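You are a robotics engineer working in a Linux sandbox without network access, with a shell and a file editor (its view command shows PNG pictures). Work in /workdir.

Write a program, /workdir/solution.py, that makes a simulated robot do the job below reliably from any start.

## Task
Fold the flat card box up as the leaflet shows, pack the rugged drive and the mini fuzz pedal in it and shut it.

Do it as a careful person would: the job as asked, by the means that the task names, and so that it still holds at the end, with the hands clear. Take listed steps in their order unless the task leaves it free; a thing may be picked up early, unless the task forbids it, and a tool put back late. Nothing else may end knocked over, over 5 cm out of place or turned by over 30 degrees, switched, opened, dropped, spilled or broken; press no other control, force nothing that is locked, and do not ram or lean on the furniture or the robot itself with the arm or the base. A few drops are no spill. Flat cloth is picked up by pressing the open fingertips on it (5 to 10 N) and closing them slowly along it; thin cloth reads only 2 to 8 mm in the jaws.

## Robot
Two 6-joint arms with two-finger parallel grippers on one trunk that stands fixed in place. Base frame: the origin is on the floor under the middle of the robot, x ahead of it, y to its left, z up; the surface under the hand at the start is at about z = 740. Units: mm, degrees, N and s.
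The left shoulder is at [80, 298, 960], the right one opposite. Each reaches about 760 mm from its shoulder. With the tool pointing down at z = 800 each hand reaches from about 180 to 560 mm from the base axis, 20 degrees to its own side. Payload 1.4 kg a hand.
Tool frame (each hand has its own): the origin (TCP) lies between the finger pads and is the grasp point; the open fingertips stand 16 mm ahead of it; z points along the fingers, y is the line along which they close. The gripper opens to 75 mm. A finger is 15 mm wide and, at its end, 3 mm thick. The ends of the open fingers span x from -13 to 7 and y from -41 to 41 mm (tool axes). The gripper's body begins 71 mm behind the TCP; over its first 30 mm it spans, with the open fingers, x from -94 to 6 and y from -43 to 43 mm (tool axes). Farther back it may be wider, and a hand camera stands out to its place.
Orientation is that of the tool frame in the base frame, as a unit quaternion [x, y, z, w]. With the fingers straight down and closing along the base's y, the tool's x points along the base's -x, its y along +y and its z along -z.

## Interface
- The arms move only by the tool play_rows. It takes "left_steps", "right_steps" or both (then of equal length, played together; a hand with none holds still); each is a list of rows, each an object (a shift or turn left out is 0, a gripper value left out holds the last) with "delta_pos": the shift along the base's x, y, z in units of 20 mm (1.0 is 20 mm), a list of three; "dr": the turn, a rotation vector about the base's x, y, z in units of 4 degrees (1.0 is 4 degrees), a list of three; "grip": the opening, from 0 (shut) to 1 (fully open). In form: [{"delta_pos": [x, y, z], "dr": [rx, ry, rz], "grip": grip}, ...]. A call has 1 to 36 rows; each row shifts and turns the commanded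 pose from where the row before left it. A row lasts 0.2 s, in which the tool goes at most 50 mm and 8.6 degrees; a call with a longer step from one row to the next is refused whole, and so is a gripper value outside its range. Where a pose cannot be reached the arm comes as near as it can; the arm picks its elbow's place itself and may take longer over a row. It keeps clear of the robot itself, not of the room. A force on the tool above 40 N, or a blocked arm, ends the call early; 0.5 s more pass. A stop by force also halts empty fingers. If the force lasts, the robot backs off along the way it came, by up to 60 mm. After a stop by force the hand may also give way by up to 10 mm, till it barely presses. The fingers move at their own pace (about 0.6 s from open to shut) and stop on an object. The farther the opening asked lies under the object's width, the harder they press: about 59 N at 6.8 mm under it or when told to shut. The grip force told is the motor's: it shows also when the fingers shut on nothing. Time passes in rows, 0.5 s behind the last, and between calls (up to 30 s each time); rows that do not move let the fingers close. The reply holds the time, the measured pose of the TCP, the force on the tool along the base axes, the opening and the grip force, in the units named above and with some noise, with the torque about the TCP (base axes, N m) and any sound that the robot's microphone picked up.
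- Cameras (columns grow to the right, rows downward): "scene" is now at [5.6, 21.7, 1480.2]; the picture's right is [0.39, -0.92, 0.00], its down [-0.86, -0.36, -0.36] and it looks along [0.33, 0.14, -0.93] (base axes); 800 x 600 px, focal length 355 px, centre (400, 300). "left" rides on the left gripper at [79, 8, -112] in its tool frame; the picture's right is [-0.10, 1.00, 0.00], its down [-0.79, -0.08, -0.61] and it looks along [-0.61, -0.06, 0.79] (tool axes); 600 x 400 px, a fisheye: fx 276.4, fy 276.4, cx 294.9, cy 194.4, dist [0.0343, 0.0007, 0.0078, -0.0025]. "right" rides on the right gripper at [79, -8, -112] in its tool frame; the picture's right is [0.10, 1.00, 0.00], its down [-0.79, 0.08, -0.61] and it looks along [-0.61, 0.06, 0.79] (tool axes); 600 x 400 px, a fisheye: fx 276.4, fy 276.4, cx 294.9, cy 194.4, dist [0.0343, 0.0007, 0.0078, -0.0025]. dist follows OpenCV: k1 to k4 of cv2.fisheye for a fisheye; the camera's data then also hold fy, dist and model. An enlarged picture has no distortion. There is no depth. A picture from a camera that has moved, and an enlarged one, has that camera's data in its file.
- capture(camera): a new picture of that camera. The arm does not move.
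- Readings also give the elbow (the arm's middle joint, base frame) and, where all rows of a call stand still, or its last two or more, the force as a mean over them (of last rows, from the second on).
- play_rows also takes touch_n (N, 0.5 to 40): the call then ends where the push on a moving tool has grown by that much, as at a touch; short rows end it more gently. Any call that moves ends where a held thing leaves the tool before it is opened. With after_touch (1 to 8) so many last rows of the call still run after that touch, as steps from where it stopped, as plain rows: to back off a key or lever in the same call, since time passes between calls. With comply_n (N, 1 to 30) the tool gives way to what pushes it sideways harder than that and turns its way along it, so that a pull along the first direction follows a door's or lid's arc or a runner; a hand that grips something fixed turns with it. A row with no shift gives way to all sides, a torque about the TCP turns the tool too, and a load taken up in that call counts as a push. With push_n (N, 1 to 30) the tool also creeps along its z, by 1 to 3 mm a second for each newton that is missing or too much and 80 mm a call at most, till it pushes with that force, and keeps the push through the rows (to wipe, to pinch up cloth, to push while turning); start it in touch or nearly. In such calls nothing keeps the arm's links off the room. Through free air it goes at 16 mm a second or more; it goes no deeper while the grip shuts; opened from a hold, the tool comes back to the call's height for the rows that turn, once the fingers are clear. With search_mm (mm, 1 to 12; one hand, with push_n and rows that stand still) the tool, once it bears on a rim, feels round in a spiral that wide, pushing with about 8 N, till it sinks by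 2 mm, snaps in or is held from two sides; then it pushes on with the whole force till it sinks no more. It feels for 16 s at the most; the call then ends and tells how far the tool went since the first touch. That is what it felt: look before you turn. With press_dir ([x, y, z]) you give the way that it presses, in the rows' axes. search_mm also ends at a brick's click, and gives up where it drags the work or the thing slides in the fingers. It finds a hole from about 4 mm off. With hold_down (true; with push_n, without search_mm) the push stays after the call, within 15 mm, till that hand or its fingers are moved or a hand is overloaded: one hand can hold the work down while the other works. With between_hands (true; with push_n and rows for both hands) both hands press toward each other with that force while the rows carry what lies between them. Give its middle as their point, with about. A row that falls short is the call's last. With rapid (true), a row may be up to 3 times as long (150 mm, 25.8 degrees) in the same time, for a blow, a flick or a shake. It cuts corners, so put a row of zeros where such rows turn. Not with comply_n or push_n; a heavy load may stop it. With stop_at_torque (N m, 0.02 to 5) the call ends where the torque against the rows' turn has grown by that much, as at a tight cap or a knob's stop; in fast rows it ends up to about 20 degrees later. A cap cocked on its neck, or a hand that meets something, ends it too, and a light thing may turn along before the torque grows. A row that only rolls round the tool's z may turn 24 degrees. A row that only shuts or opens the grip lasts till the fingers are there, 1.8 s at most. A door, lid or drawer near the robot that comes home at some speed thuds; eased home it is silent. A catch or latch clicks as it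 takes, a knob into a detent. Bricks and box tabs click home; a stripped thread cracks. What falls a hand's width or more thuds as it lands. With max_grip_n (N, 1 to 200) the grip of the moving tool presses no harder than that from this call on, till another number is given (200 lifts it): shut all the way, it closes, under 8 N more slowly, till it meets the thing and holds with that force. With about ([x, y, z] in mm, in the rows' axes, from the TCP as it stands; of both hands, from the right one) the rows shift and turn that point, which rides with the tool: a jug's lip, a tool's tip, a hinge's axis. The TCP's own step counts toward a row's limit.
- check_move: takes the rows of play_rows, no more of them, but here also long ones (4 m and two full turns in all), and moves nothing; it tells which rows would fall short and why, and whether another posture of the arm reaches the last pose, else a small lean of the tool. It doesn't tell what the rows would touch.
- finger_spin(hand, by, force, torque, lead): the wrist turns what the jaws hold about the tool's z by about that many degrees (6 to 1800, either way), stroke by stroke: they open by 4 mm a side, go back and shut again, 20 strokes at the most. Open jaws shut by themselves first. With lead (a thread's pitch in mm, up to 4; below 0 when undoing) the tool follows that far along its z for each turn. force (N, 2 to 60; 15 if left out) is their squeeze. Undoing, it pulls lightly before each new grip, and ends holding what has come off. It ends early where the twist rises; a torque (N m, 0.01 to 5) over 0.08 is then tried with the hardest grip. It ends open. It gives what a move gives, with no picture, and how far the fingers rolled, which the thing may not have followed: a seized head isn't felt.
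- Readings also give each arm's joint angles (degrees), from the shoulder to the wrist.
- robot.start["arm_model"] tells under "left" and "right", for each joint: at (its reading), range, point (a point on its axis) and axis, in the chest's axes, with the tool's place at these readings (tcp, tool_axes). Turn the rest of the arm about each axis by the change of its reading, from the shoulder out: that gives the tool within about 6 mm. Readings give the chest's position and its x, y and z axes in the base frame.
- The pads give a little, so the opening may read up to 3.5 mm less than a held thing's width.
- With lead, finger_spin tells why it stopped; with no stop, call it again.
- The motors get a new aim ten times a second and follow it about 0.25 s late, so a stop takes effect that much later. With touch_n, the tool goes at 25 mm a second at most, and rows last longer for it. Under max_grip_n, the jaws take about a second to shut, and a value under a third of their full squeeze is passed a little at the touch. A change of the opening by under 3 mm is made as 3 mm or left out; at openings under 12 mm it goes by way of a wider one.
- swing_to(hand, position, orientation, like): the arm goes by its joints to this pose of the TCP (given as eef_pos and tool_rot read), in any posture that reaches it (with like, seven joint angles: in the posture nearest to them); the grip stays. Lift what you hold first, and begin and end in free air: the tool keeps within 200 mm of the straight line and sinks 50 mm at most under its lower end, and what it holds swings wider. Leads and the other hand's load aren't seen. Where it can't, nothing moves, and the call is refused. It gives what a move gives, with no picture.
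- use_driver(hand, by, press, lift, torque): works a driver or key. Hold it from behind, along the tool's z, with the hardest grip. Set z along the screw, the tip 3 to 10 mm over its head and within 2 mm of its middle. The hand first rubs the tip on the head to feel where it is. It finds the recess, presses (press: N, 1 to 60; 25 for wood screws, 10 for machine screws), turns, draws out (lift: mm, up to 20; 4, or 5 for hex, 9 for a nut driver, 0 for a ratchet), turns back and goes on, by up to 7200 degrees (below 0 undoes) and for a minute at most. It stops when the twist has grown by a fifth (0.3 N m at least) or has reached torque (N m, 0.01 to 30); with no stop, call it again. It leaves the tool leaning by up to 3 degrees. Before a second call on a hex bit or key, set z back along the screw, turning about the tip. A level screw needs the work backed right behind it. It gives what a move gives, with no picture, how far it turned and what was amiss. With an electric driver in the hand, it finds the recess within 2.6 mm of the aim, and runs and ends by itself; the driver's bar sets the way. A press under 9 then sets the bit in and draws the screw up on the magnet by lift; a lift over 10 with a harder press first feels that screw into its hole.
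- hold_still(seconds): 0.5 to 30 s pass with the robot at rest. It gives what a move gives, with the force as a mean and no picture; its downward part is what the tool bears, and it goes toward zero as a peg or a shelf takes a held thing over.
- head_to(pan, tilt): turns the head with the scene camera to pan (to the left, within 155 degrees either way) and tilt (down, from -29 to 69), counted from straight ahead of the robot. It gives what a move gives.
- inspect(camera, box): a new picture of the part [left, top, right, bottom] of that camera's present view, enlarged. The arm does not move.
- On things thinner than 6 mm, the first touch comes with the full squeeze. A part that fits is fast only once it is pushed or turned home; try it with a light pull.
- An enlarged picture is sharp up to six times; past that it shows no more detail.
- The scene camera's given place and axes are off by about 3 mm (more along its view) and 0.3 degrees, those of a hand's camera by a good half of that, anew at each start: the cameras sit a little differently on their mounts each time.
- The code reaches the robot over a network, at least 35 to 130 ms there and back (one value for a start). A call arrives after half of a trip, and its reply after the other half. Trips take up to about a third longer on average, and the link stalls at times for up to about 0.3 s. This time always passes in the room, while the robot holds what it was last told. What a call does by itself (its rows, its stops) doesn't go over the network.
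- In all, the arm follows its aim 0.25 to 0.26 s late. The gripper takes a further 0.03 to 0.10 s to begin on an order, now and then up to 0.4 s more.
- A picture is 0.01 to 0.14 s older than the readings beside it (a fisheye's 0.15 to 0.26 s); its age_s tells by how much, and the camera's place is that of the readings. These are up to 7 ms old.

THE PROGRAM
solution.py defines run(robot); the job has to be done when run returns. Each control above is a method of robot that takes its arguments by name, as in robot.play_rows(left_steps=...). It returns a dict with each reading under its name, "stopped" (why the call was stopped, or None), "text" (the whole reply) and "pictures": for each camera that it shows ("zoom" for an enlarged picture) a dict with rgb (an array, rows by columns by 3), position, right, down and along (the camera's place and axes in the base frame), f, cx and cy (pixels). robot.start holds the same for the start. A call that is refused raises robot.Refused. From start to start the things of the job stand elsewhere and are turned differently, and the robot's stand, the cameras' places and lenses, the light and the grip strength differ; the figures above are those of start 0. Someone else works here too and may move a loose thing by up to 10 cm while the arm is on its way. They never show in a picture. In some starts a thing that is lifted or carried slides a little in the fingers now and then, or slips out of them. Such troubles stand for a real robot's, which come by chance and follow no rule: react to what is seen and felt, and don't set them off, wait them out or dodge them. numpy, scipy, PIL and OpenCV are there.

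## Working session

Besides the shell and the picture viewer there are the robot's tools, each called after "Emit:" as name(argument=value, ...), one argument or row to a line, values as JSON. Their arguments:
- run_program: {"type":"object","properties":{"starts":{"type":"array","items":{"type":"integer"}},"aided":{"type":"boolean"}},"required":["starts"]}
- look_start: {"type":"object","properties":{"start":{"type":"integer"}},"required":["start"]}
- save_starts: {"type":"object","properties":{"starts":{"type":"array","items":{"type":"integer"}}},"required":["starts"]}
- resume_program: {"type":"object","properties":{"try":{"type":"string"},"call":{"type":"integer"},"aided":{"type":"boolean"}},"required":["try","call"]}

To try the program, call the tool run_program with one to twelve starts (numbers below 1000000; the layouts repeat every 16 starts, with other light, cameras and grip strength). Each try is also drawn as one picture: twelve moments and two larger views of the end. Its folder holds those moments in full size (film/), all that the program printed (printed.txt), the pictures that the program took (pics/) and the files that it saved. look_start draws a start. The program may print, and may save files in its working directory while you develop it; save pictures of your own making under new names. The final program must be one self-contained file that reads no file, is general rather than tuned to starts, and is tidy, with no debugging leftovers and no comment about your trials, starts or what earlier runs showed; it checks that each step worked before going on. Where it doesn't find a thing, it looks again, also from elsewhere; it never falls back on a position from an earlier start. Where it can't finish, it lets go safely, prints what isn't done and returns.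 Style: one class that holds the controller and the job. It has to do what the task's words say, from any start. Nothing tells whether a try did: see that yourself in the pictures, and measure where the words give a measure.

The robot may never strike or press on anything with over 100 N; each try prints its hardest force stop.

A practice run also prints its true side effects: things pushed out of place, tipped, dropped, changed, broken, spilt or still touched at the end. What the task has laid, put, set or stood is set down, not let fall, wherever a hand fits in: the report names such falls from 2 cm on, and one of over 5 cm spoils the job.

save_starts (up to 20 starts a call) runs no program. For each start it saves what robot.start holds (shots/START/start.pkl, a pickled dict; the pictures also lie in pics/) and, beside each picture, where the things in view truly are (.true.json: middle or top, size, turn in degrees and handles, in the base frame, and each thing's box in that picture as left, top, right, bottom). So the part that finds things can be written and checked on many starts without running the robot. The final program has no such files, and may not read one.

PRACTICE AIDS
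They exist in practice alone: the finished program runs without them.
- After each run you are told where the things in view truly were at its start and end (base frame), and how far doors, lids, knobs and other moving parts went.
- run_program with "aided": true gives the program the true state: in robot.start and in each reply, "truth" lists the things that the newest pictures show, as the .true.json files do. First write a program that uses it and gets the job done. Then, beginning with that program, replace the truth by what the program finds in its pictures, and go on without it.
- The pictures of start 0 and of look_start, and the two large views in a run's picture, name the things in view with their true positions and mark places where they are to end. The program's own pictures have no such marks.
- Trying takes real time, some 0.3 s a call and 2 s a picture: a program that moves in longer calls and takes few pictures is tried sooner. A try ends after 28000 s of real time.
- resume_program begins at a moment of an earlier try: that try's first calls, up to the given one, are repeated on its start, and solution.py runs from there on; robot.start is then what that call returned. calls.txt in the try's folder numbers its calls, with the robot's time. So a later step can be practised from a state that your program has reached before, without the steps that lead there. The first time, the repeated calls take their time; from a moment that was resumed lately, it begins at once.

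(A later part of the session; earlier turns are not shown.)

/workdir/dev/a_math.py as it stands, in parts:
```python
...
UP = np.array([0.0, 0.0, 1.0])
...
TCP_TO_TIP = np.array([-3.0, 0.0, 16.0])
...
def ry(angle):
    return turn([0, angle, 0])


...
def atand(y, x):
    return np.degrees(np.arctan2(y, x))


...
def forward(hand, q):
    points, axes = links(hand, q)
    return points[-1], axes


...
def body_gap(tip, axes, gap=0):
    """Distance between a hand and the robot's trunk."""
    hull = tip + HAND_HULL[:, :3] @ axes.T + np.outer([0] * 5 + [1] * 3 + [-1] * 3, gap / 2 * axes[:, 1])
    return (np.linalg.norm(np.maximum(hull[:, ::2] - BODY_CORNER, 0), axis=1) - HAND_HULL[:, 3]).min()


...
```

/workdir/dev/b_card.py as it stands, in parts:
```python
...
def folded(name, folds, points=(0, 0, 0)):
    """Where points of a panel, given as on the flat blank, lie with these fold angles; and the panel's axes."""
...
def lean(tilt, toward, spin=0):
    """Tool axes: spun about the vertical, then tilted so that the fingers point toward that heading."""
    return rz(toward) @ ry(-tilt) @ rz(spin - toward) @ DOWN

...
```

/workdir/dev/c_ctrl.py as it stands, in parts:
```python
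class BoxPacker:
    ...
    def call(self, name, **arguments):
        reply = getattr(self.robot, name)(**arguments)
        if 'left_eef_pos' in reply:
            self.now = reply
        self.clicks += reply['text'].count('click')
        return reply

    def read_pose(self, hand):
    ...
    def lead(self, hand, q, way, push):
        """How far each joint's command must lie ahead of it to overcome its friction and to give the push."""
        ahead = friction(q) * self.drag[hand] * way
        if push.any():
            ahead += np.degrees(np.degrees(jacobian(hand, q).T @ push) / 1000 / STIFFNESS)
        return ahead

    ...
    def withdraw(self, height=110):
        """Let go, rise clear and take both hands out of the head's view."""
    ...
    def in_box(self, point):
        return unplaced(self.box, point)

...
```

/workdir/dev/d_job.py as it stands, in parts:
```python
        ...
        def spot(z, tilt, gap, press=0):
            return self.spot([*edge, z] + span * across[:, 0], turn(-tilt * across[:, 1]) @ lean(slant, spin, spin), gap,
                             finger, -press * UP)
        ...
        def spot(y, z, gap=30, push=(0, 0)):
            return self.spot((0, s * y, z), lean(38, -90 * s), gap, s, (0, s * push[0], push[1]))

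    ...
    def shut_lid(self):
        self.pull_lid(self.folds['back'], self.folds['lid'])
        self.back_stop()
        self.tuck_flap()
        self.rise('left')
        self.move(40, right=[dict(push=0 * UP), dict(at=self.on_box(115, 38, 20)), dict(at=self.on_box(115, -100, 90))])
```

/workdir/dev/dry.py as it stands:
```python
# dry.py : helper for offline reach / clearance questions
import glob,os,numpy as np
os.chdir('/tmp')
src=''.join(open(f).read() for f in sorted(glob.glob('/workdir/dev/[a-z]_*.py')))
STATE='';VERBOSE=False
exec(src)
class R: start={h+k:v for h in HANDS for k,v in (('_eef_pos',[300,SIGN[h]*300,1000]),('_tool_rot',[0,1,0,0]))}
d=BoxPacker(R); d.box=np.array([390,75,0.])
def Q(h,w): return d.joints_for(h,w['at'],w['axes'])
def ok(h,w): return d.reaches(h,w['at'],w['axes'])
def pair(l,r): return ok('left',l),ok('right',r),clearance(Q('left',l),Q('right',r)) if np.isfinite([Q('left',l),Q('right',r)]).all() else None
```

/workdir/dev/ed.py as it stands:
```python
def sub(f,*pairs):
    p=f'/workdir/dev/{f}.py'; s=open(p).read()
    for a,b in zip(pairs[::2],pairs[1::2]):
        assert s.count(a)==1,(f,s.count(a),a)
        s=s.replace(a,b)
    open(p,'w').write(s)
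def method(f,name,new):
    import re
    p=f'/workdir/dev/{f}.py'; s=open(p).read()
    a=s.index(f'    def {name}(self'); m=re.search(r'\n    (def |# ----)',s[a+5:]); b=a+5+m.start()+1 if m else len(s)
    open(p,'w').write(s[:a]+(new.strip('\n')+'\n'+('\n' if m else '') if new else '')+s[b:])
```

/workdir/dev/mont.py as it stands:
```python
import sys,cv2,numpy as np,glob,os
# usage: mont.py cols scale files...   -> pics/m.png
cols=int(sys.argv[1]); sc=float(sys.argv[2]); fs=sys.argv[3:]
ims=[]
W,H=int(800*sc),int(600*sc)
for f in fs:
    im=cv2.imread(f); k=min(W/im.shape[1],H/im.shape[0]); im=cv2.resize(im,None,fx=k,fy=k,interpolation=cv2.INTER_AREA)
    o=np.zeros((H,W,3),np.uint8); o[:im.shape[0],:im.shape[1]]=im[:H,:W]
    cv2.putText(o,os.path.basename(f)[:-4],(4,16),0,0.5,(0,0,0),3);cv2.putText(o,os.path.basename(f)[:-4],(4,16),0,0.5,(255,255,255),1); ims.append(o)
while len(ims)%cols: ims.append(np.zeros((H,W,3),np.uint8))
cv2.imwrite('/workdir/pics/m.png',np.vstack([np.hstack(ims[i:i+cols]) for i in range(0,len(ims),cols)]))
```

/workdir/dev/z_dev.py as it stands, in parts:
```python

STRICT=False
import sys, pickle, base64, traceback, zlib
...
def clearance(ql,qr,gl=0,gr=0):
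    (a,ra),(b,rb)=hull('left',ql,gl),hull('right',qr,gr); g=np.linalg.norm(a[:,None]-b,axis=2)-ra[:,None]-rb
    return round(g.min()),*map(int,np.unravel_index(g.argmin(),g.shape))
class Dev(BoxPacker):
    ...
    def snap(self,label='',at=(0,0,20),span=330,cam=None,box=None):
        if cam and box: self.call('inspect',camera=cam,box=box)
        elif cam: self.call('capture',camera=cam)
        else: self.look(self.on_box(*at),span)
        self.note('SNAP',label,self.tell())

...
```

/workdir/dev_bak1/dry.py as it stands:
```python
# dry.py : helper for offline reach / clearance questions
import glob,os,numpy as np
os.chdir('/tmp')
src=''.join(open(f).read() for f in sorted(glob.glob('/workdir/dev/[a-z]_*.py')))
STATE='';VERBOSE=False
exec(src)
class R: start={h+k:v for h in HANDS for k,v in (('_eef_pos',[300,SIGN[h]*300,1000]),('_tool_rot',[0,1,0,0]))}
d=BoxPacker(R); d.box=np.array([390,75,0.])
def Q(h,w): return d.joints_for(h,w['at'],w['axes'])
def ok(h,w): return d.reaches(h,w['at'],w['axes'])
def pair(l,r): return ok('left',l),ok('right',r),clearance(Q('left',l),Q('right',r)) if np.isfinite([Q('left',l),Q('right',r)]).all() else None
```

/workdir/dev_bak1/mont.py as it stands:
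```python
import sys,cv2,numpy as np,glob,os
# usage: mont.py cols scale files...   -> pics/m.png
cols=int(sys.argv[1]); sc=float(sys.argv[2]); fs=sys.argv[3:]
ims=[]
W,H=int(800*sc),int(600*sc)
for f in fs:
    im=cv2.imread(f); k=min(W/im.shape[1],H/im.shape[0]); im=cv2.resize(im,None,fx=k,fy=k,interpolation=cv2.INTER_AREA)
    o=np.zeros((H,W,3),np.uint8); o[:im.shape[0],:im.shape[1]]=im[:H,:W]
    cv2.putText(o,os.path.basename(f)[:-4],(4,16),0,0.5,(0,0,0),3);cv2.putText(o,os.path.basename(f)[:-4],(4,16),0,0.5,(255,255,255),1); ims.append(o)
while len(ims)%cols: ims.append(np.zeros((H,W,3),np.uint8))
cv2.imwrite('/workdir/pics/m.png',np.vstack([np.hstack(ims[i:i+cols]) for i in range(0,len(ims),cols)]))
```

Emit:
resume_program(
  try="084_start9",
  call=393,
  aided=true,
)

```text
start 9: the program ran to its end; ended at 943 s after 73 calls; force stops 0; side effects: none; picture: runs/085_start9/film.png
truly, at the start (base frame, mm): flat card box middle [394.0, 47.0, 741.0], turned -71.0 degrees; rugged drive middle [507.0, -165.0, 749.0], turned 179.0 degrees; flat card box inside top [396.0, 48.0, 743.0], turned -71.0 degrees; mini fuzz pedal middle [299.0, -156.0, 756.0], turned -137.0 degrees; dust brush middle [500.0, -255.0, 776.0], turned -90.0 degrees; duster middle [386.0, -344.0, 756.0], its own corners [[372.0, -228.0, 742.0], [313.0, -317.0, 741.0], [302.0, -437.0, 741.0], [453.0, -351.0, 741.0]], 29% lying open; swab tube middle [500.0, -315.0, 780.0], turned -90.0 degrees; flat card box left front ear middle [272.0, 124.0, 741.0], turned to -0.0 degrees (shut 90.0, open 0.0); flat card box left side middle [357.0, 154.0, 741.0], turned to 0.0 degrees (shut 90.0, open 0.0); flat card box right front ear middle [346.0, -89.0, 741.0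], turned to -0.0 degrees (shut 90.0, open 0.0); flat card box front wall middle [311.0, 18.0, 741.0], turned to -0.0 degrees (shut 90.0, open 0.0); flat card box wall top middle [287.0, 10.0, 741.0], turned to -0.0 degrees (shut 90.0, open 0.0); flat card box inner wall middle [264.0, 2.0, 741.0], turned to -0.0 degrees (shut 90.0, open 0.0); flat card box right side middle [431.0, -59.0, 741.0], turned to 0.0 degrees (shut 90.0, open 0.0); flat card box left back ear middle [440.0, 183.0, 741.0], turned to 0.0 degrees (shut 90.0, open 0.0); flat card box back wall middle [478.0, 77.0, 741.0], turned to -0.0 degrees (shut 90.0, open 0.0)
truly, at the end (base frame, mm): flat card box middle [383.0, 67.0, 741.0], turned -89.0 degrees; rugged drive middle [382.0, 97.0, 752.0], turned -89.0 degrees; flat card box inside top [384.0, 67.0, 743.0], turned -89.0 degrees; mini fuzz pedal middle [388.0, 30.0, 759.0], turned 91.0 degrees; cleaner bottle cap middle [241.0, -420.0, 748.0], turned 90.0 degrees; folded teal t-shirt middle [365.0, 457.0, 771.0], turned -89.0 degrees; duster middle [386.0, -344.0, 756.0], its own corners [[372.0, -228.0, 742.0], [313.0, -317.0, 741.0], [302.0, -437.0, 741.0], [453.0, -351.0, 741.0]], 29% lying open; folded teal t-shirt middle [373.0, 462.0, 750.0], turned -91.0 degrees; head cleaner bottle middle [495.0, -435.0, 780.0], turned -90.0 degrees; flat card box left front ear middle [318.0, 131.0, 764.0], turned to 89.5 degrees (shut 90.0, open 0.0); swab tube middle [500.0, -315.0, 780.0], turned -90.0 degrees; flat card box left side middle [381.0, 159.0, 763.0], turned to 88.6 degrees (shut 90.0, open 0.0); dust brush middle [500.0, -255.0, 776.0], turned -90.0 degrees; caddy middle [364.0, -600.0, 766.0], turned -90.0 degrees; flat card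 box wall top middle [319.0, 66.0, 785.0], turned to 77.9 degrees (shut 90.0, open 0.0); flat card box left lid wing middle [511.0, 152.0, 829.0], turned to 103.5 degrees (shut 90.0, open 0.0)
truly, parts that move: flat card box left front ear turns from 90 (shut) to 0 (open) degrees: -0 at the start, -27.9 to 146.9 on the way, 89.5 at the end; flat card box left side turns from 90 (shut) to 0 (open) degrees: 0 at the start, 0 to 146.6 on the way, 88.6 at the end; flat card box right front ear turns from 90 (shut) to 0 (open) degrees: -0 at the start, -54.3 to 148.1 on the way, 89.5 at the end; flat card box front wall turns from 90 (shut) to 0 (open) degrees: -0 at the start, -0.2 to 91 on the way, 89.5 at the end; flat card box wall top turns from 90 (shut) to 0 (open) degrees: -0 at the start, -0 to 97.9 on the way, 77.9 at the end; flat card box inner wall turns from 90 (shut) to 0 (open) degrees: -0 at the start, -1.2 to 110.7 on the way, 100.9 at the end; flat card box right side turns from 90 (shut) to 0 (open) degrees: 0 at the start, 0 to 153.6 on the way, 89.4 at the end; flat card box left back ear turns from 90 (shut) to 0 (open) degrees: 0 at the start, -27.9 to 157.9 on the way, 91.1 at the end
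```

```bash
cd /workdir && d=$(ls -d runs/* | tail -1); head -36 $d/log.txt | cut -c1-170; tail -3 $d/log.txt; python3 dev/mont.py 3 0.6 $(ls $d/pics/*zoom.png | head -6)
```

```text
394 box [360.1  60.   15.3] 0.9
395   mv travel l [-63.   31.5  79.4] err [0.3 1.5 0.4] F [0.3 0.  3.3] w 31.5
396   mv go l [-64.5  31.5  52. ] err [-1.2  1.5 -2. ] F [0.6 0.4 3.7] w 31.5
397   mv go l [-64.9  31.1  13.3] err [-1.6  1.1 -0.7] F [ 2.1 -1.1  4.2] w 31.5
398   mv go l [-62.9  31.   13.6] err [ 0.4  1.  -0.4] F [-2.   2.9 -2. ] w 31.5
399   mv take_tray l [-63.3  29.8  14.2] err [ 0.  -0.2  0.2] F [-1.6  4.4  0.3] w 8.8
400   mv go l [-65.3  32.   14.6] err [-2.   2.  -0.4] F [-6.8  1.9  1.9] w 8.8
401   mv go l [-63.1  30.8  15.4] err [0.2 0.8 0.4] F [-4.6  3.6  2.4] w 8.8
402   mv crease_flap l [-63.9  32.   12. ] err [-0.6  2.  -2. ] F [2.3 0.7 9.3] w 8.4
403   mv travel r [144.5 -68.5 173.9] err [-3.5  0.4 -2.8] F [-9.8 -5.8  0.3] w 58.4
404   mv go r [172.1 -39.1 136.7] err [-0.8 -4.1 -4.5] F [-8.9 -7.1  1. ] w 58.4
405   mv go r [173.9 -37.2 140. ] err [ 1.  -2.2 -1.1] F [-1.1 -2.4 -3.7] w 58.4
406   mv go r [173.2 -36.3 140.2] err [ 0.3 -1.3 -1. ] F [ 4.9  2.3 -1.8] w 58.4
407   mv take_flap r [173.1 -35.1 140.7] err [ 0.2 -0.1 -0.5] F [ 3.6 -0.2 -0.3] w 2.1
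408 SNAP taken F=90 I=102 lb=91 lf=90 lw=104 ls=89 L=2 fl=78 rf=90 rw=103 rs=89 T=78 box=[383, 66, 742],0,t1
409   mv crease_flap r [173.2 -33.7 111.4] err [-1.4  1.3 -2. ] F [-7.5 -5.9  9.1] w 2.1
411 SNAP twisted B=30 I=103 L=16 fl=130 rb=94 box=[383, 67, 741],1,t0
412   mv crease_flap r [147.5 -59.5 163.7] err [-0.1  3.2 -2.9] F [ 8.5  6.1 -1.9] w 30.1
413   mv release_tray l [-61.1  31.9  12.6] err [ 2.2  1.9 -1.4] F [-0.3  0.5 -1.1] w 30.1
414   mv rise l [-56.3  30.8 109.8] err [ 4.8 -1.1 -0.2] F [ 0.2  1.1 -5.2] w 30.1
415   mv park l [-135.9  306.4  220.3] err [ 0.1 -1.6  0.3] F [ 1.1 -1.6 -4.2] w 30.1
416   mv rise r [146.7 -58.1 163.1] err [-0.   0.5 -0.3] F [ 1.5  0.8 -0.2] w 30.1
417   mv park r [-137.3 -450.1  220.4] err [-1.3  1.9  0.4] F [ 6.8 -1.7  2.4] w 30.1
418 box [389.5  73.3   0.8] 0.8
419 SNAP after 
419 ls=89/89 rs=89/89 lf=90/0 rf=90/0 lb=91/91 rb=94/96 F=90/89 T=78/85 I=103/95 B=30/35 L=16/15 fl=130/74 lw=104/103 rw=103/100 box [389.5  73.3   0.8] err [ 6.5  6.3 -0
419 === MARK fill t 864.0
421 item drive [ 513.3 -158.6  -91.1] 100 -0.7
421 === MARK a14 t 864.0
421 TRY packing the drive
421 pack drive 4 right [ 513.3 -158.6  -91.1] 16
422   mv travel r [ 119.8 -234.8   63.7] err [-0.6  0.8 -3.3] F [-12.6  -4.6  -0.1] w 74.9
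424 item drive [ 515.9 -161.5  -90.8] 96 -0.0
425   mv go r [ 121.7 -239.5   36.8] err [-1.2 -0.9 -0.2] F [1.8 2.6 3.4] w 74.9
426   mv carry r [ 122.1 -238.5    4.1] err [-0.9  0.1 -0.9] F [2.  0.6 3.4] w 74.9
427   mv carry r [ 121.5 -240.1    2.8] err [-1.5 -1.5 -2.2] F [14.6  5.5 -0.4] w 53.5
466 CHECK packing the pedal True ls=89/89 rs=89/89 lf=90/0 rf=90/0 lb=91/91 rb=94/96 F=90/89 T=78/85 I=101/95 B=44/35 L=4/15 fl=75/74 lw=104/103 rw=103/103 box [389.5  73.3   0.8] err [ 6.5  6.3 -0.2] t0
466 === MARK close t 940.4
466 === MARK end t 940.4
```

View /workdir/pics/m.png

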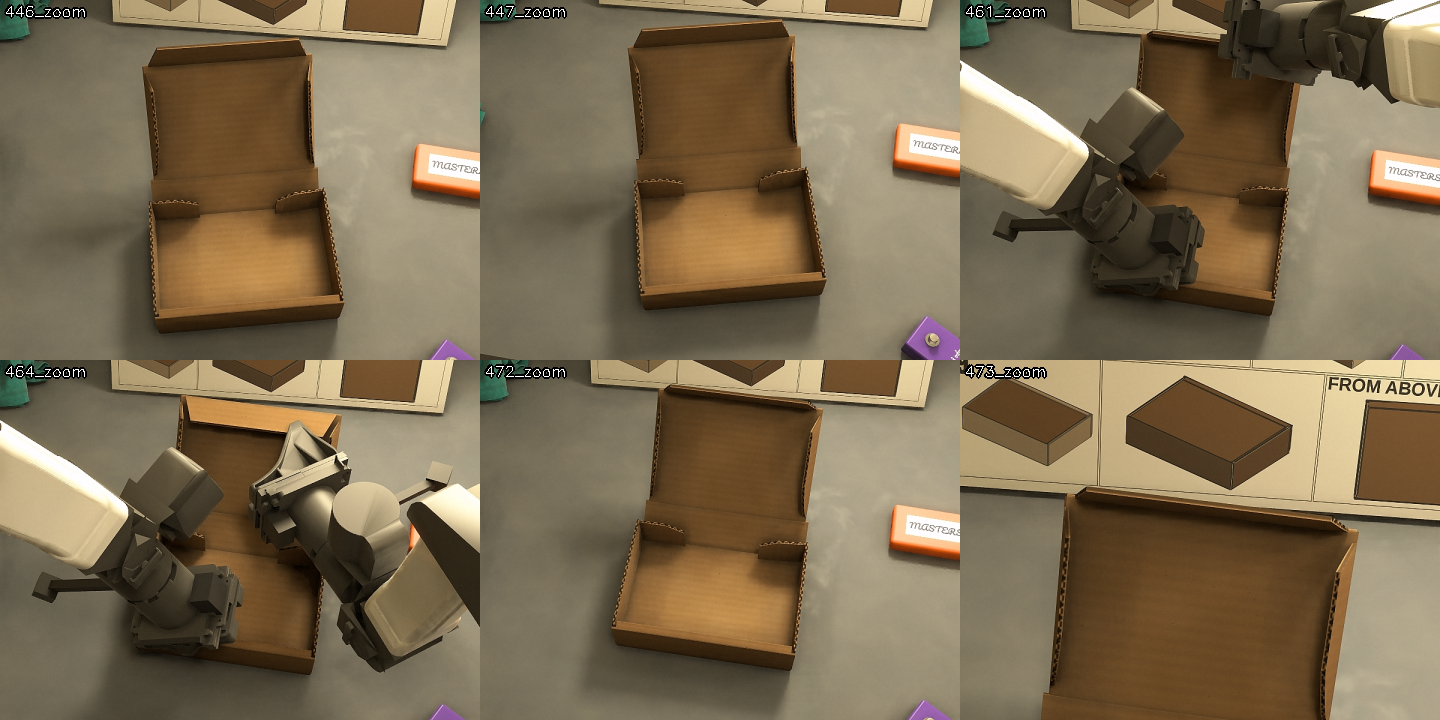

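```bash
cd /workdir && python3 - <<'E'
exec(open('/workdir/dev/ed.py').read())
sub('z_dev',"        return r\n    def attempt","        if sys._getframe(1).f_code.co_name in WATCH: self.snap('',*WATCH[sys._getframe(1).f_code.co_name])\n    def attempt","STRICT=False","STRICT=False; WATCH={}")
E
cat > dev/e2.py <<'E'
WATCH=dict(tuck_flap=((0,0,50),230),back_stop=((0,0,50),260))
def experiment(d):
    d.shut_lid(); d.withdraw(); d.snap('after',(0,0,40),230)
E
python3 dev/mk.py dev/e2.py 085_start9 close
```

```text
resume call 466
DRY reach right ('shut_lid', 1323) [ 34.  84.  21.  52.  60. -14.] [504. 113. 760.]
```

Emit:
resume_program(
  try="085_start9",
  call=466,
  aided=true,
)

```text
start 9: the program ran to its end; ended at 1017 s after 50 calls; force stops 0; side effects: post box lid is still touched; post box flap is still touched; picture: runs/086_start9/film.png
truly, at the start (base frame, mm): flat card box middle [394.0, 47.0, 741.0], turned -71.0 degrees; rugged drive middle [507.0, -165.0, 749.0], turned 179.0 degrees; flat card box inside top [396.0, 48.0, 743.0], turned -71.0 degrees; mini fuzz pedal middle [299.0, -156.0, 756.0], turned -137.0 degrees; dust brush middle [500.0, -255.0, 776.0], turned -90.0 degrees; duster middle [386.0, -344.0, 756.0], its own corners [[372.0, -228.0, 742.0], [313.0, -317.0, 741.0], [302.0, -437.0, 741.0], [453.0, -351.0, 741.0]], 29% lying open; swab tube middle [500.0, -315.0, 780.0], turned -90.0 degrees; flat card box left front ear middle [272.0, 124.0, 741.0], turned to -0.0 degrees (shut 90.0, open 0.0); flat card box left side middle [357.0, 154.0, 741.0], turned to 0.0 degrees (shut 90.0, open 0.0); flat card box right front ear middle [346.0, -89.0, 741.0], turned to -0.0 degrees (shut 90.0,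 open 0.0); flat card box front wall middle [311.0, 18.0, 741.0], turned to -0.0 degrees (shut 90.0, open 0.0); flat card box wall top middle [287.0, 10.0, 741.0], turned to -0.0 degrees (shut 90.0, open 0.0); flat card box inner wall middle [264.0, 2.0, 741.0], turned to -0.0 degrees (shut 90.0, open 0.0); flat card box right side middle [431.0, -59.0, 741.0], turned to 0.0 degrees (shut 90.0, open 0.0); flat card box left back ear middle [440.0, 183.0, 741.0], turned to 0.0 degrees (shut 90.0, open 0.0); flat card box back wall middle [478.0, 77.0, 741.0], turned to -0.0 degrees (shut 90.0, open 0.0)
truly, at the end (base frame, mm): flat card box middle [282.0, 308.0, 791.0], turned 0.0 degrees; rugged drive middle [252.0, 293.0, 793.0], turned 0.0 degrees; flat card box inside top [283.0, 308.0, 793.0], turned 0.0 degrees; mini fuzz pedal middle [318.0, 287.0, 794.0], turned -180.0 degrees; flat card box lid flap middle [290.0, 372.0, 998.0], turned to 90.2 degrees (shut 90.0, open 0.0); flat card box left lid wing middle [204.0, 368.0, 942.0], turned to 103.4 degrees (shut 90.0, open 0.0); flat card box lid middle [288.0, 384.0, 935.0], turned to 27.2 degrees (shut 90.0, open 0.0); flat card box back wall middle [285.0, 367.0, 856.0], turned to 13.3 degrees (shut 90.0, open 0.0); flat card box left back ear middle [217.0, 337.0, 853.0], turned to 91.6 degrees (shut 90.0, open 0.0); flat card box right lid wing middle [371.0, 369.0, 936.0], turned to 103.4 degrees (shut 90.0, open 0.0); flat card box right back ear middle [352.0, 336.0, 847.0], turned to 95.1 degrees (shut 90.0, open 0.0); flat card box left side middle [191.0, 292.0, 810.0], turned to 89.1 degrees (shut 90.0, open 0.0); cleaner bottle cap middle [241.0, -420.0, 748.0], turned 90.0 degrees; flat card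 box right side middle [375.0, 293.0, 803.0], turned to 89.4 degrees (shut 90.0, open 0.0); flat card box wall top middle [282.0, 232.0, 778.0], turned to 78.3 degrees (shut 90.0, open 0.0); flat card box inner wall middle [282.0, 249.0, 766.0], turned to 101.0 degrees (shut 90.0, open 0.0)
truly, parts that move: flat card box left front ear turns from 90 (shut) to 0 (open) degrees: -0 at the start, -0 to 89.5 on the way, 89.5 at the end; flat card box left side turns from 90 (shut) to 0 (open) degrees: 0 at the start, 0 to 89.2 on the way, 89.1 at the end; flat card box right front ear turns from 90 (shut) to 0 (open) degrees: -0 at the start, -0 to 89.5 on the way, 89.5 at the end; flat card box front wall turns from 90 (shut) to 0 (open) degrees: -0 at the start, -0 to 90 on the way, 89.5 at the end; flat card box wall top turns from 90 (shut) to 0 (open) degrees: -0 at the start, -0 to 78.3 on the way, 78.3 at the end; flat card box inner wall turns from 90 (shut) to 0 (open) degrees: -0 at the start, -0 to 102.8 on the way, 101 at the end; flat card box right side turns from 90 (shut) to 0 (open) degrees: 0 at the start, 0 to 89.5 on the way, 89.4 at the end; flat card box left back ear turns from 90 (shut) to 0 (open) degrees: 0 at the start, 0 to 95.9 on the way, 91.6 at the end
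```

```bash
cd /workdir && d=$(ls -d runs/* | tail -1); cat $d/log.txt | cut -c1-150; python3 dev/mont.py 4 0.5 $(ls $d/pics/*zoom.png | tail -14 | sed -n '1,8p;11,14p')
```

```text
467   mv travel l [173.2   5.7 160.8] err [-3.3 -1.  -4.4] F [-12.5   3.7  -3.1] w 74.5
468   mv pull_lid l [176.2   8.3  89.1] err [-0.3  1.7 -1. ] F [-1.1 -0.8  4. ] w 74.5
469   mv pull_lid l [136.1   8.9 109.7] err [6.9 2.3 1.3] F [11.8 -2.8  0.4] w 74.5
470   mv pull_lid l [ 41.1   7.  136. ] err [ 1.9  0.3 -2.1] F [ 9.  -2.1 -0.1] w 74.5
471   mv pull_lid l [ -0.4   8.7 130.5] err [ 2.4  2.1 -1.4] F [ 9.1 -2.8 -0.2] w 74.5
472   mv pull_lid l [-19.1   8.3 122.2] err [7.3 1.6 2.1] F [ 9.4 -1.9  1. ] w 74.5
473   mv pull_lid l [-34.2   6.2 110.8] err [ 9.5 -0.4  5.6] F [ 7.7 -2.4  0.7] w 74.5
474   mv pull_lid l [-51.2   4.5  90.4] err [ 6.9 -2.1  5.1] F [1.8 1.1 5.8] w 74.5
475   mv travel r [107.8 -87.7  99.2] err [-2.2  2.3 -0.8] F [-13.2  -5.    0.4] w 0.0
476   mv back_stop r [106.3  23.3   7.4] err [ 0.3 -0.7 -0.6] F [-9.4 -7.4  3.4] w 0.0
477 SNAP  B=91 I=101 lb=93 lw=103 L=47 fl=75 box=[358, 65, 741],8,t0
478   mv go r [102.4  22.1   6.2] err [ 7.4 -1.9  0.2] F [15.7  7.3 -3.4] w 0.0
479   mv go r [100.2  22.2   6.3] err [ 5.2 -1.8  0.3] F [11.8  5.1 -4.1] w 0.0
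480   mv go r [96.4 25.   6. ] err [1.4 1.  0. ] F [-5.6 -3.8  2.7] w 0.0
481   mv back_stop r [95.3 23.1  4.4] err [ 0.3 -2.9  2.4] F [-8.9 -6.3 13.4] w 0.0
482 SNAP  
483 STOPPED stopped in row 10 (left hand): the held thing left the tool; the commanded pose is now the measured one
484   mv tuck_flap l [-19.    1.3 107. ] err [23.2 -2.7 13.1] F [-4.7  3.3  4.5] w 38.5
485 SNAP  B=84 lb=92 L=33 fl=135 box=[344, 54, 741],8,t0
486 STOPPED stopped in row 4 (left hand): the held thing left the tool; the commanded pose is now the measured one
487   mv tuck_flap l [-26.4   1.5 100.5] err [ 9.5 -2.5  6.4] F [ 8.2 -0.8  1.2] w 36.0
488 SNAP  B=87 L=37 fl=141
489   mv tuck_flap l [-21.4   2.3 102.2] err [12.1 -1.7  5.3] F [ 0.1 -1.4 -3.6] w 36.0
490 SNAP  B=85 fl=140
491   mv tuck_flap l [ -9.5   4.6 104.8] err [22.3  0.6  9.4] F [ 7.3 -2.3 -0.3] w 31.8
492 SNAP  B=80 L=33 fl=132
493   mv tuck_flap l [-11.4   4.8 102.3] err [20.4  0.8 11.4] F [ 6.3 -2.6  0.2] w 31.1
494 SNAP  B=77 L=37 fl=121 box=[336, 55, 741],5,t0
495   mv tuck_flap l [-12.2   4.9  98.2] err [21.7  0.9 14.7] F [-1.2  1.   5.1] w 30.1
496 SNAP  B=72 L=46 fl=123 box=[336, 55, 741],4,t0
497   mv tuck_flap l [-15.8   4.4  89.2] err [22.6  0.4 20.5] F [-0.1  0.1  9.5] w 30.1
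498 SNAP  B=65 L=63 fl=122
499   mv tuck_flap l [-8.3  1.5 93.6] err [33.2 -2.5 40.2] F [ 0.8  3.  11. ] w 32.9
500 SNAP  B=62 lb=94 lw=105 L=65 fl=104 rb=95 box=[337, 55, 741],4,t0
501   mv tuck_flap l [-7.8  0.9 93.2] err [34.9 -3.1 43.6] F [-3.   5.3 14.5] w 32.9
502 SNAP  lb=96 rw=104
503   mv tuck_flap l [-6.3 -5.7 88.9] err [41.1 -9.7 37. ] F [-0.1 -1.6  1.7] w 35.3
504 SNAP  B=58 lb=92 lw=104 L=66 fl=90 rw=103 box=[342, 51, 741],1,t0
505   mv tuck_flap l [ 4.7 -6.6 86.2] err [ 53.5 -10.6  34.4] F [-0.4  1.7  6.8] w 35.0
506 SNAP  B=38 L=76 box=[334, 51, 741],1,t0
507   mv tuck_flap l [ 2.2 -5.1 65.9] err [51.7 -9.1 19.9] F [-1.4 -0.3  7.9] w 34.3
508 SNAP  B=0 lw=103 L=103 fl=92 rs=90 box=[310, 52, 741],0,t0
509 STOPPED stopped in row 6 (left hand): the held thing left the tool; the commanded pose is now the measured one
510   mv rise l [ 8.8 -5.  86.2] err [6.6 0.1 1.2] F [-0.6 -2.2 -4.4] w 33.2
511   mv shut_lid r [ 113.7 -101.3   82.9] err [-1.3 -1.3 -7.1] F [13.8  5.1 -2. ] w 0.0
512   mv rise l [  5.1  -4.5 103.4] err [-3.5  0.6 -6.6] F [-0.6 -0.7 -6.1] w 33.2
513   mv park l [-132.8  306.5  217. ] err [ 2.3 -2.1 -3. ] F [ 0.3 -1.  -5.7] w 33.6
514   mv rise r [ 111.6 -100.4  107. ] err [-0.4  0.9 -3. ] F [-1.8 -0.7 -4.3] w 0.0
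515   mv park r [-146.8 -452.1  218.3] err [-0.9 -0.9 -1.7] F [ 6.2 -0.5  3.5] w 0.0
516 SNAP after B=13 L=27 fl=90 rs=89 box=[282, 308, 791],90,t45
516 === MARK end t 1016.5
```

View /workdir/pics/m.png

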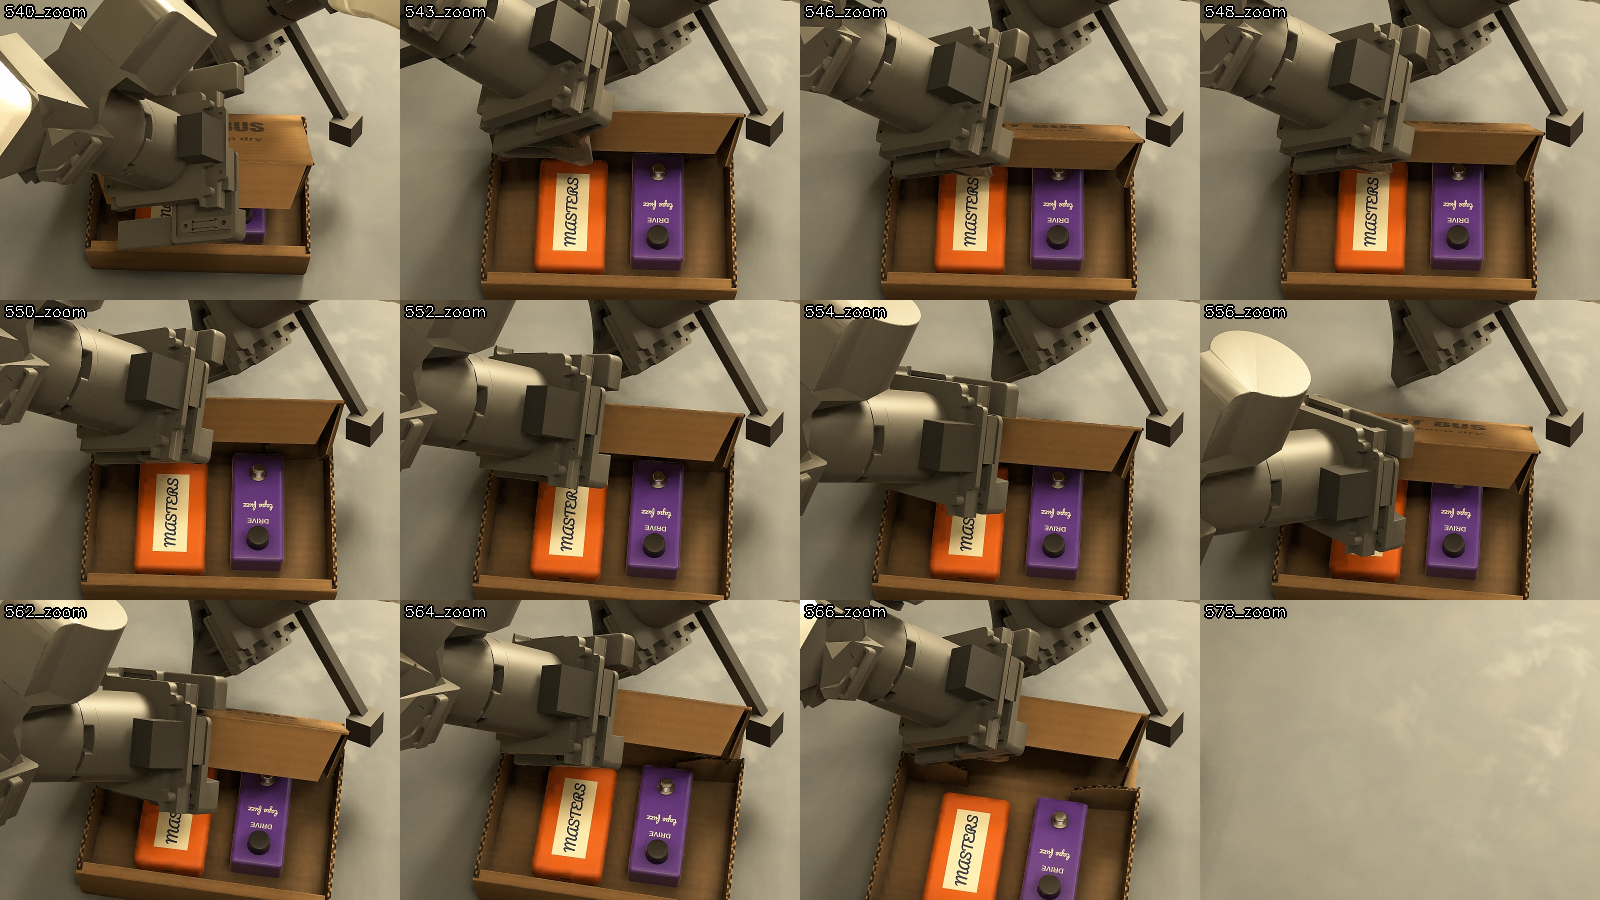

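```bash
cd /workdir
cat > /tmp/s1.py <<'E'
exec(open('/workdir/dev/dry.py').read())
d.box=np.array([386.,72,0])
def cage(lid, flap,D=24):
    folds = dict(back=90, lid=lid, flap=flap)
    near, far = folded('flap', folds, (232.6+D, 4, 0))[0], folded('lid', folds, (232.6-D, 4, 0))[0]
    return d.spot(near, ry(-atand(*(far - near)[::-2])) @ lean(43, -90, -90), np.linalg.norm(far - near), -1)
Ls=[cage(35,75),cage(45,75),cage(45,118),cage(62,118),cage(84,118)]
for l in Ls: print(Q('left',l).round(),l['gap'].round(),body_gap(l['at'],l['axes'],l['gap']).round(),d.in_box(l['at']-l['gap']/2*l['axes'][:,1]).round())
for sp in (130,150,165,180):
  for tilt in (30,40):
    p=d.spot((-64,-70,45),ry(-5)@lean(tilt,90,sp),push=-9*UP); q=Q('right',p); l=d.lead('right',q,0*q,p['push']); b,B=forward('right',q+l)
    print(sp,tilt,q.round(),body_gap(p['at'],p['axes']).round(),body_gap(b+B@TCP_TO_TIP,B).round(),[clearance(Q('left',l),q,75)[0] for l in Ls],d.in_box(p['at']+p['axes']@[89,0,-145]).round())
E
python3 /tmp/s1.py
```

```text
[ 19.  30.  95.  54.  44. -63.] 40.0 190.0 [-27.   4. 138.]
[ 22.  20. 112.  36.  48. -60.] 40.0 172.0 [-42.   4. 121.]
[ 26.   8. 132.   7.  57. -60.] 27.0 148.0 [-29.   4. 109.]
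[ 32.   7. 153. -27.  67. -61.] 27.0 111.0 [-44.   4.  78.]
[ 40.  40. 166. -89.  81. -67.] 27.0 16.0 [-48.   4.  35.]
130 30 [ 47.  22. 128.   4.  73. -80.] 76.0 53.0 [65, 53, 43, 21, 22] [ -15. -202.  141.]
130 40 [ 43.  21. 136. -10.  65. -81.] 75.0 52.0 [80, 70, 61, 41, 40] [ -13. -215.  117.]
150 30 [  47.   21.  132.    1.   73. -100.] 55.0 33.0 [84, 73, 60, 41, 32] [   4. -181.  155.]
150 40 [  43.   21.  139.  -13.   65. -101.] 54.0 32.0 [100, 88, 79, 59, 49] [   6. -197.  134.]
165 30 [  47.   21.  134.   -1.   73. -116.] 46.0 23.0 [88, 80, 70, 58, 44] [  12. -162.  166.]
165 40 [  43.   21.  142.  -15.   65. -117.] 45.0 23.0 [104, 94, 88, 75, 59] [  13. -181.  148.]
180 30 [  45.   21.  136.   -2.   73. -132.] 42.0 20.0 [93, 84, 79, 67, 57] [  14. -142.  178.]
180 40 [  41.   22.  143.  -17.   64. -133.] 42.0 19.0 [108, 99, 93, 78, 71] [  15. -163.  163.]
```

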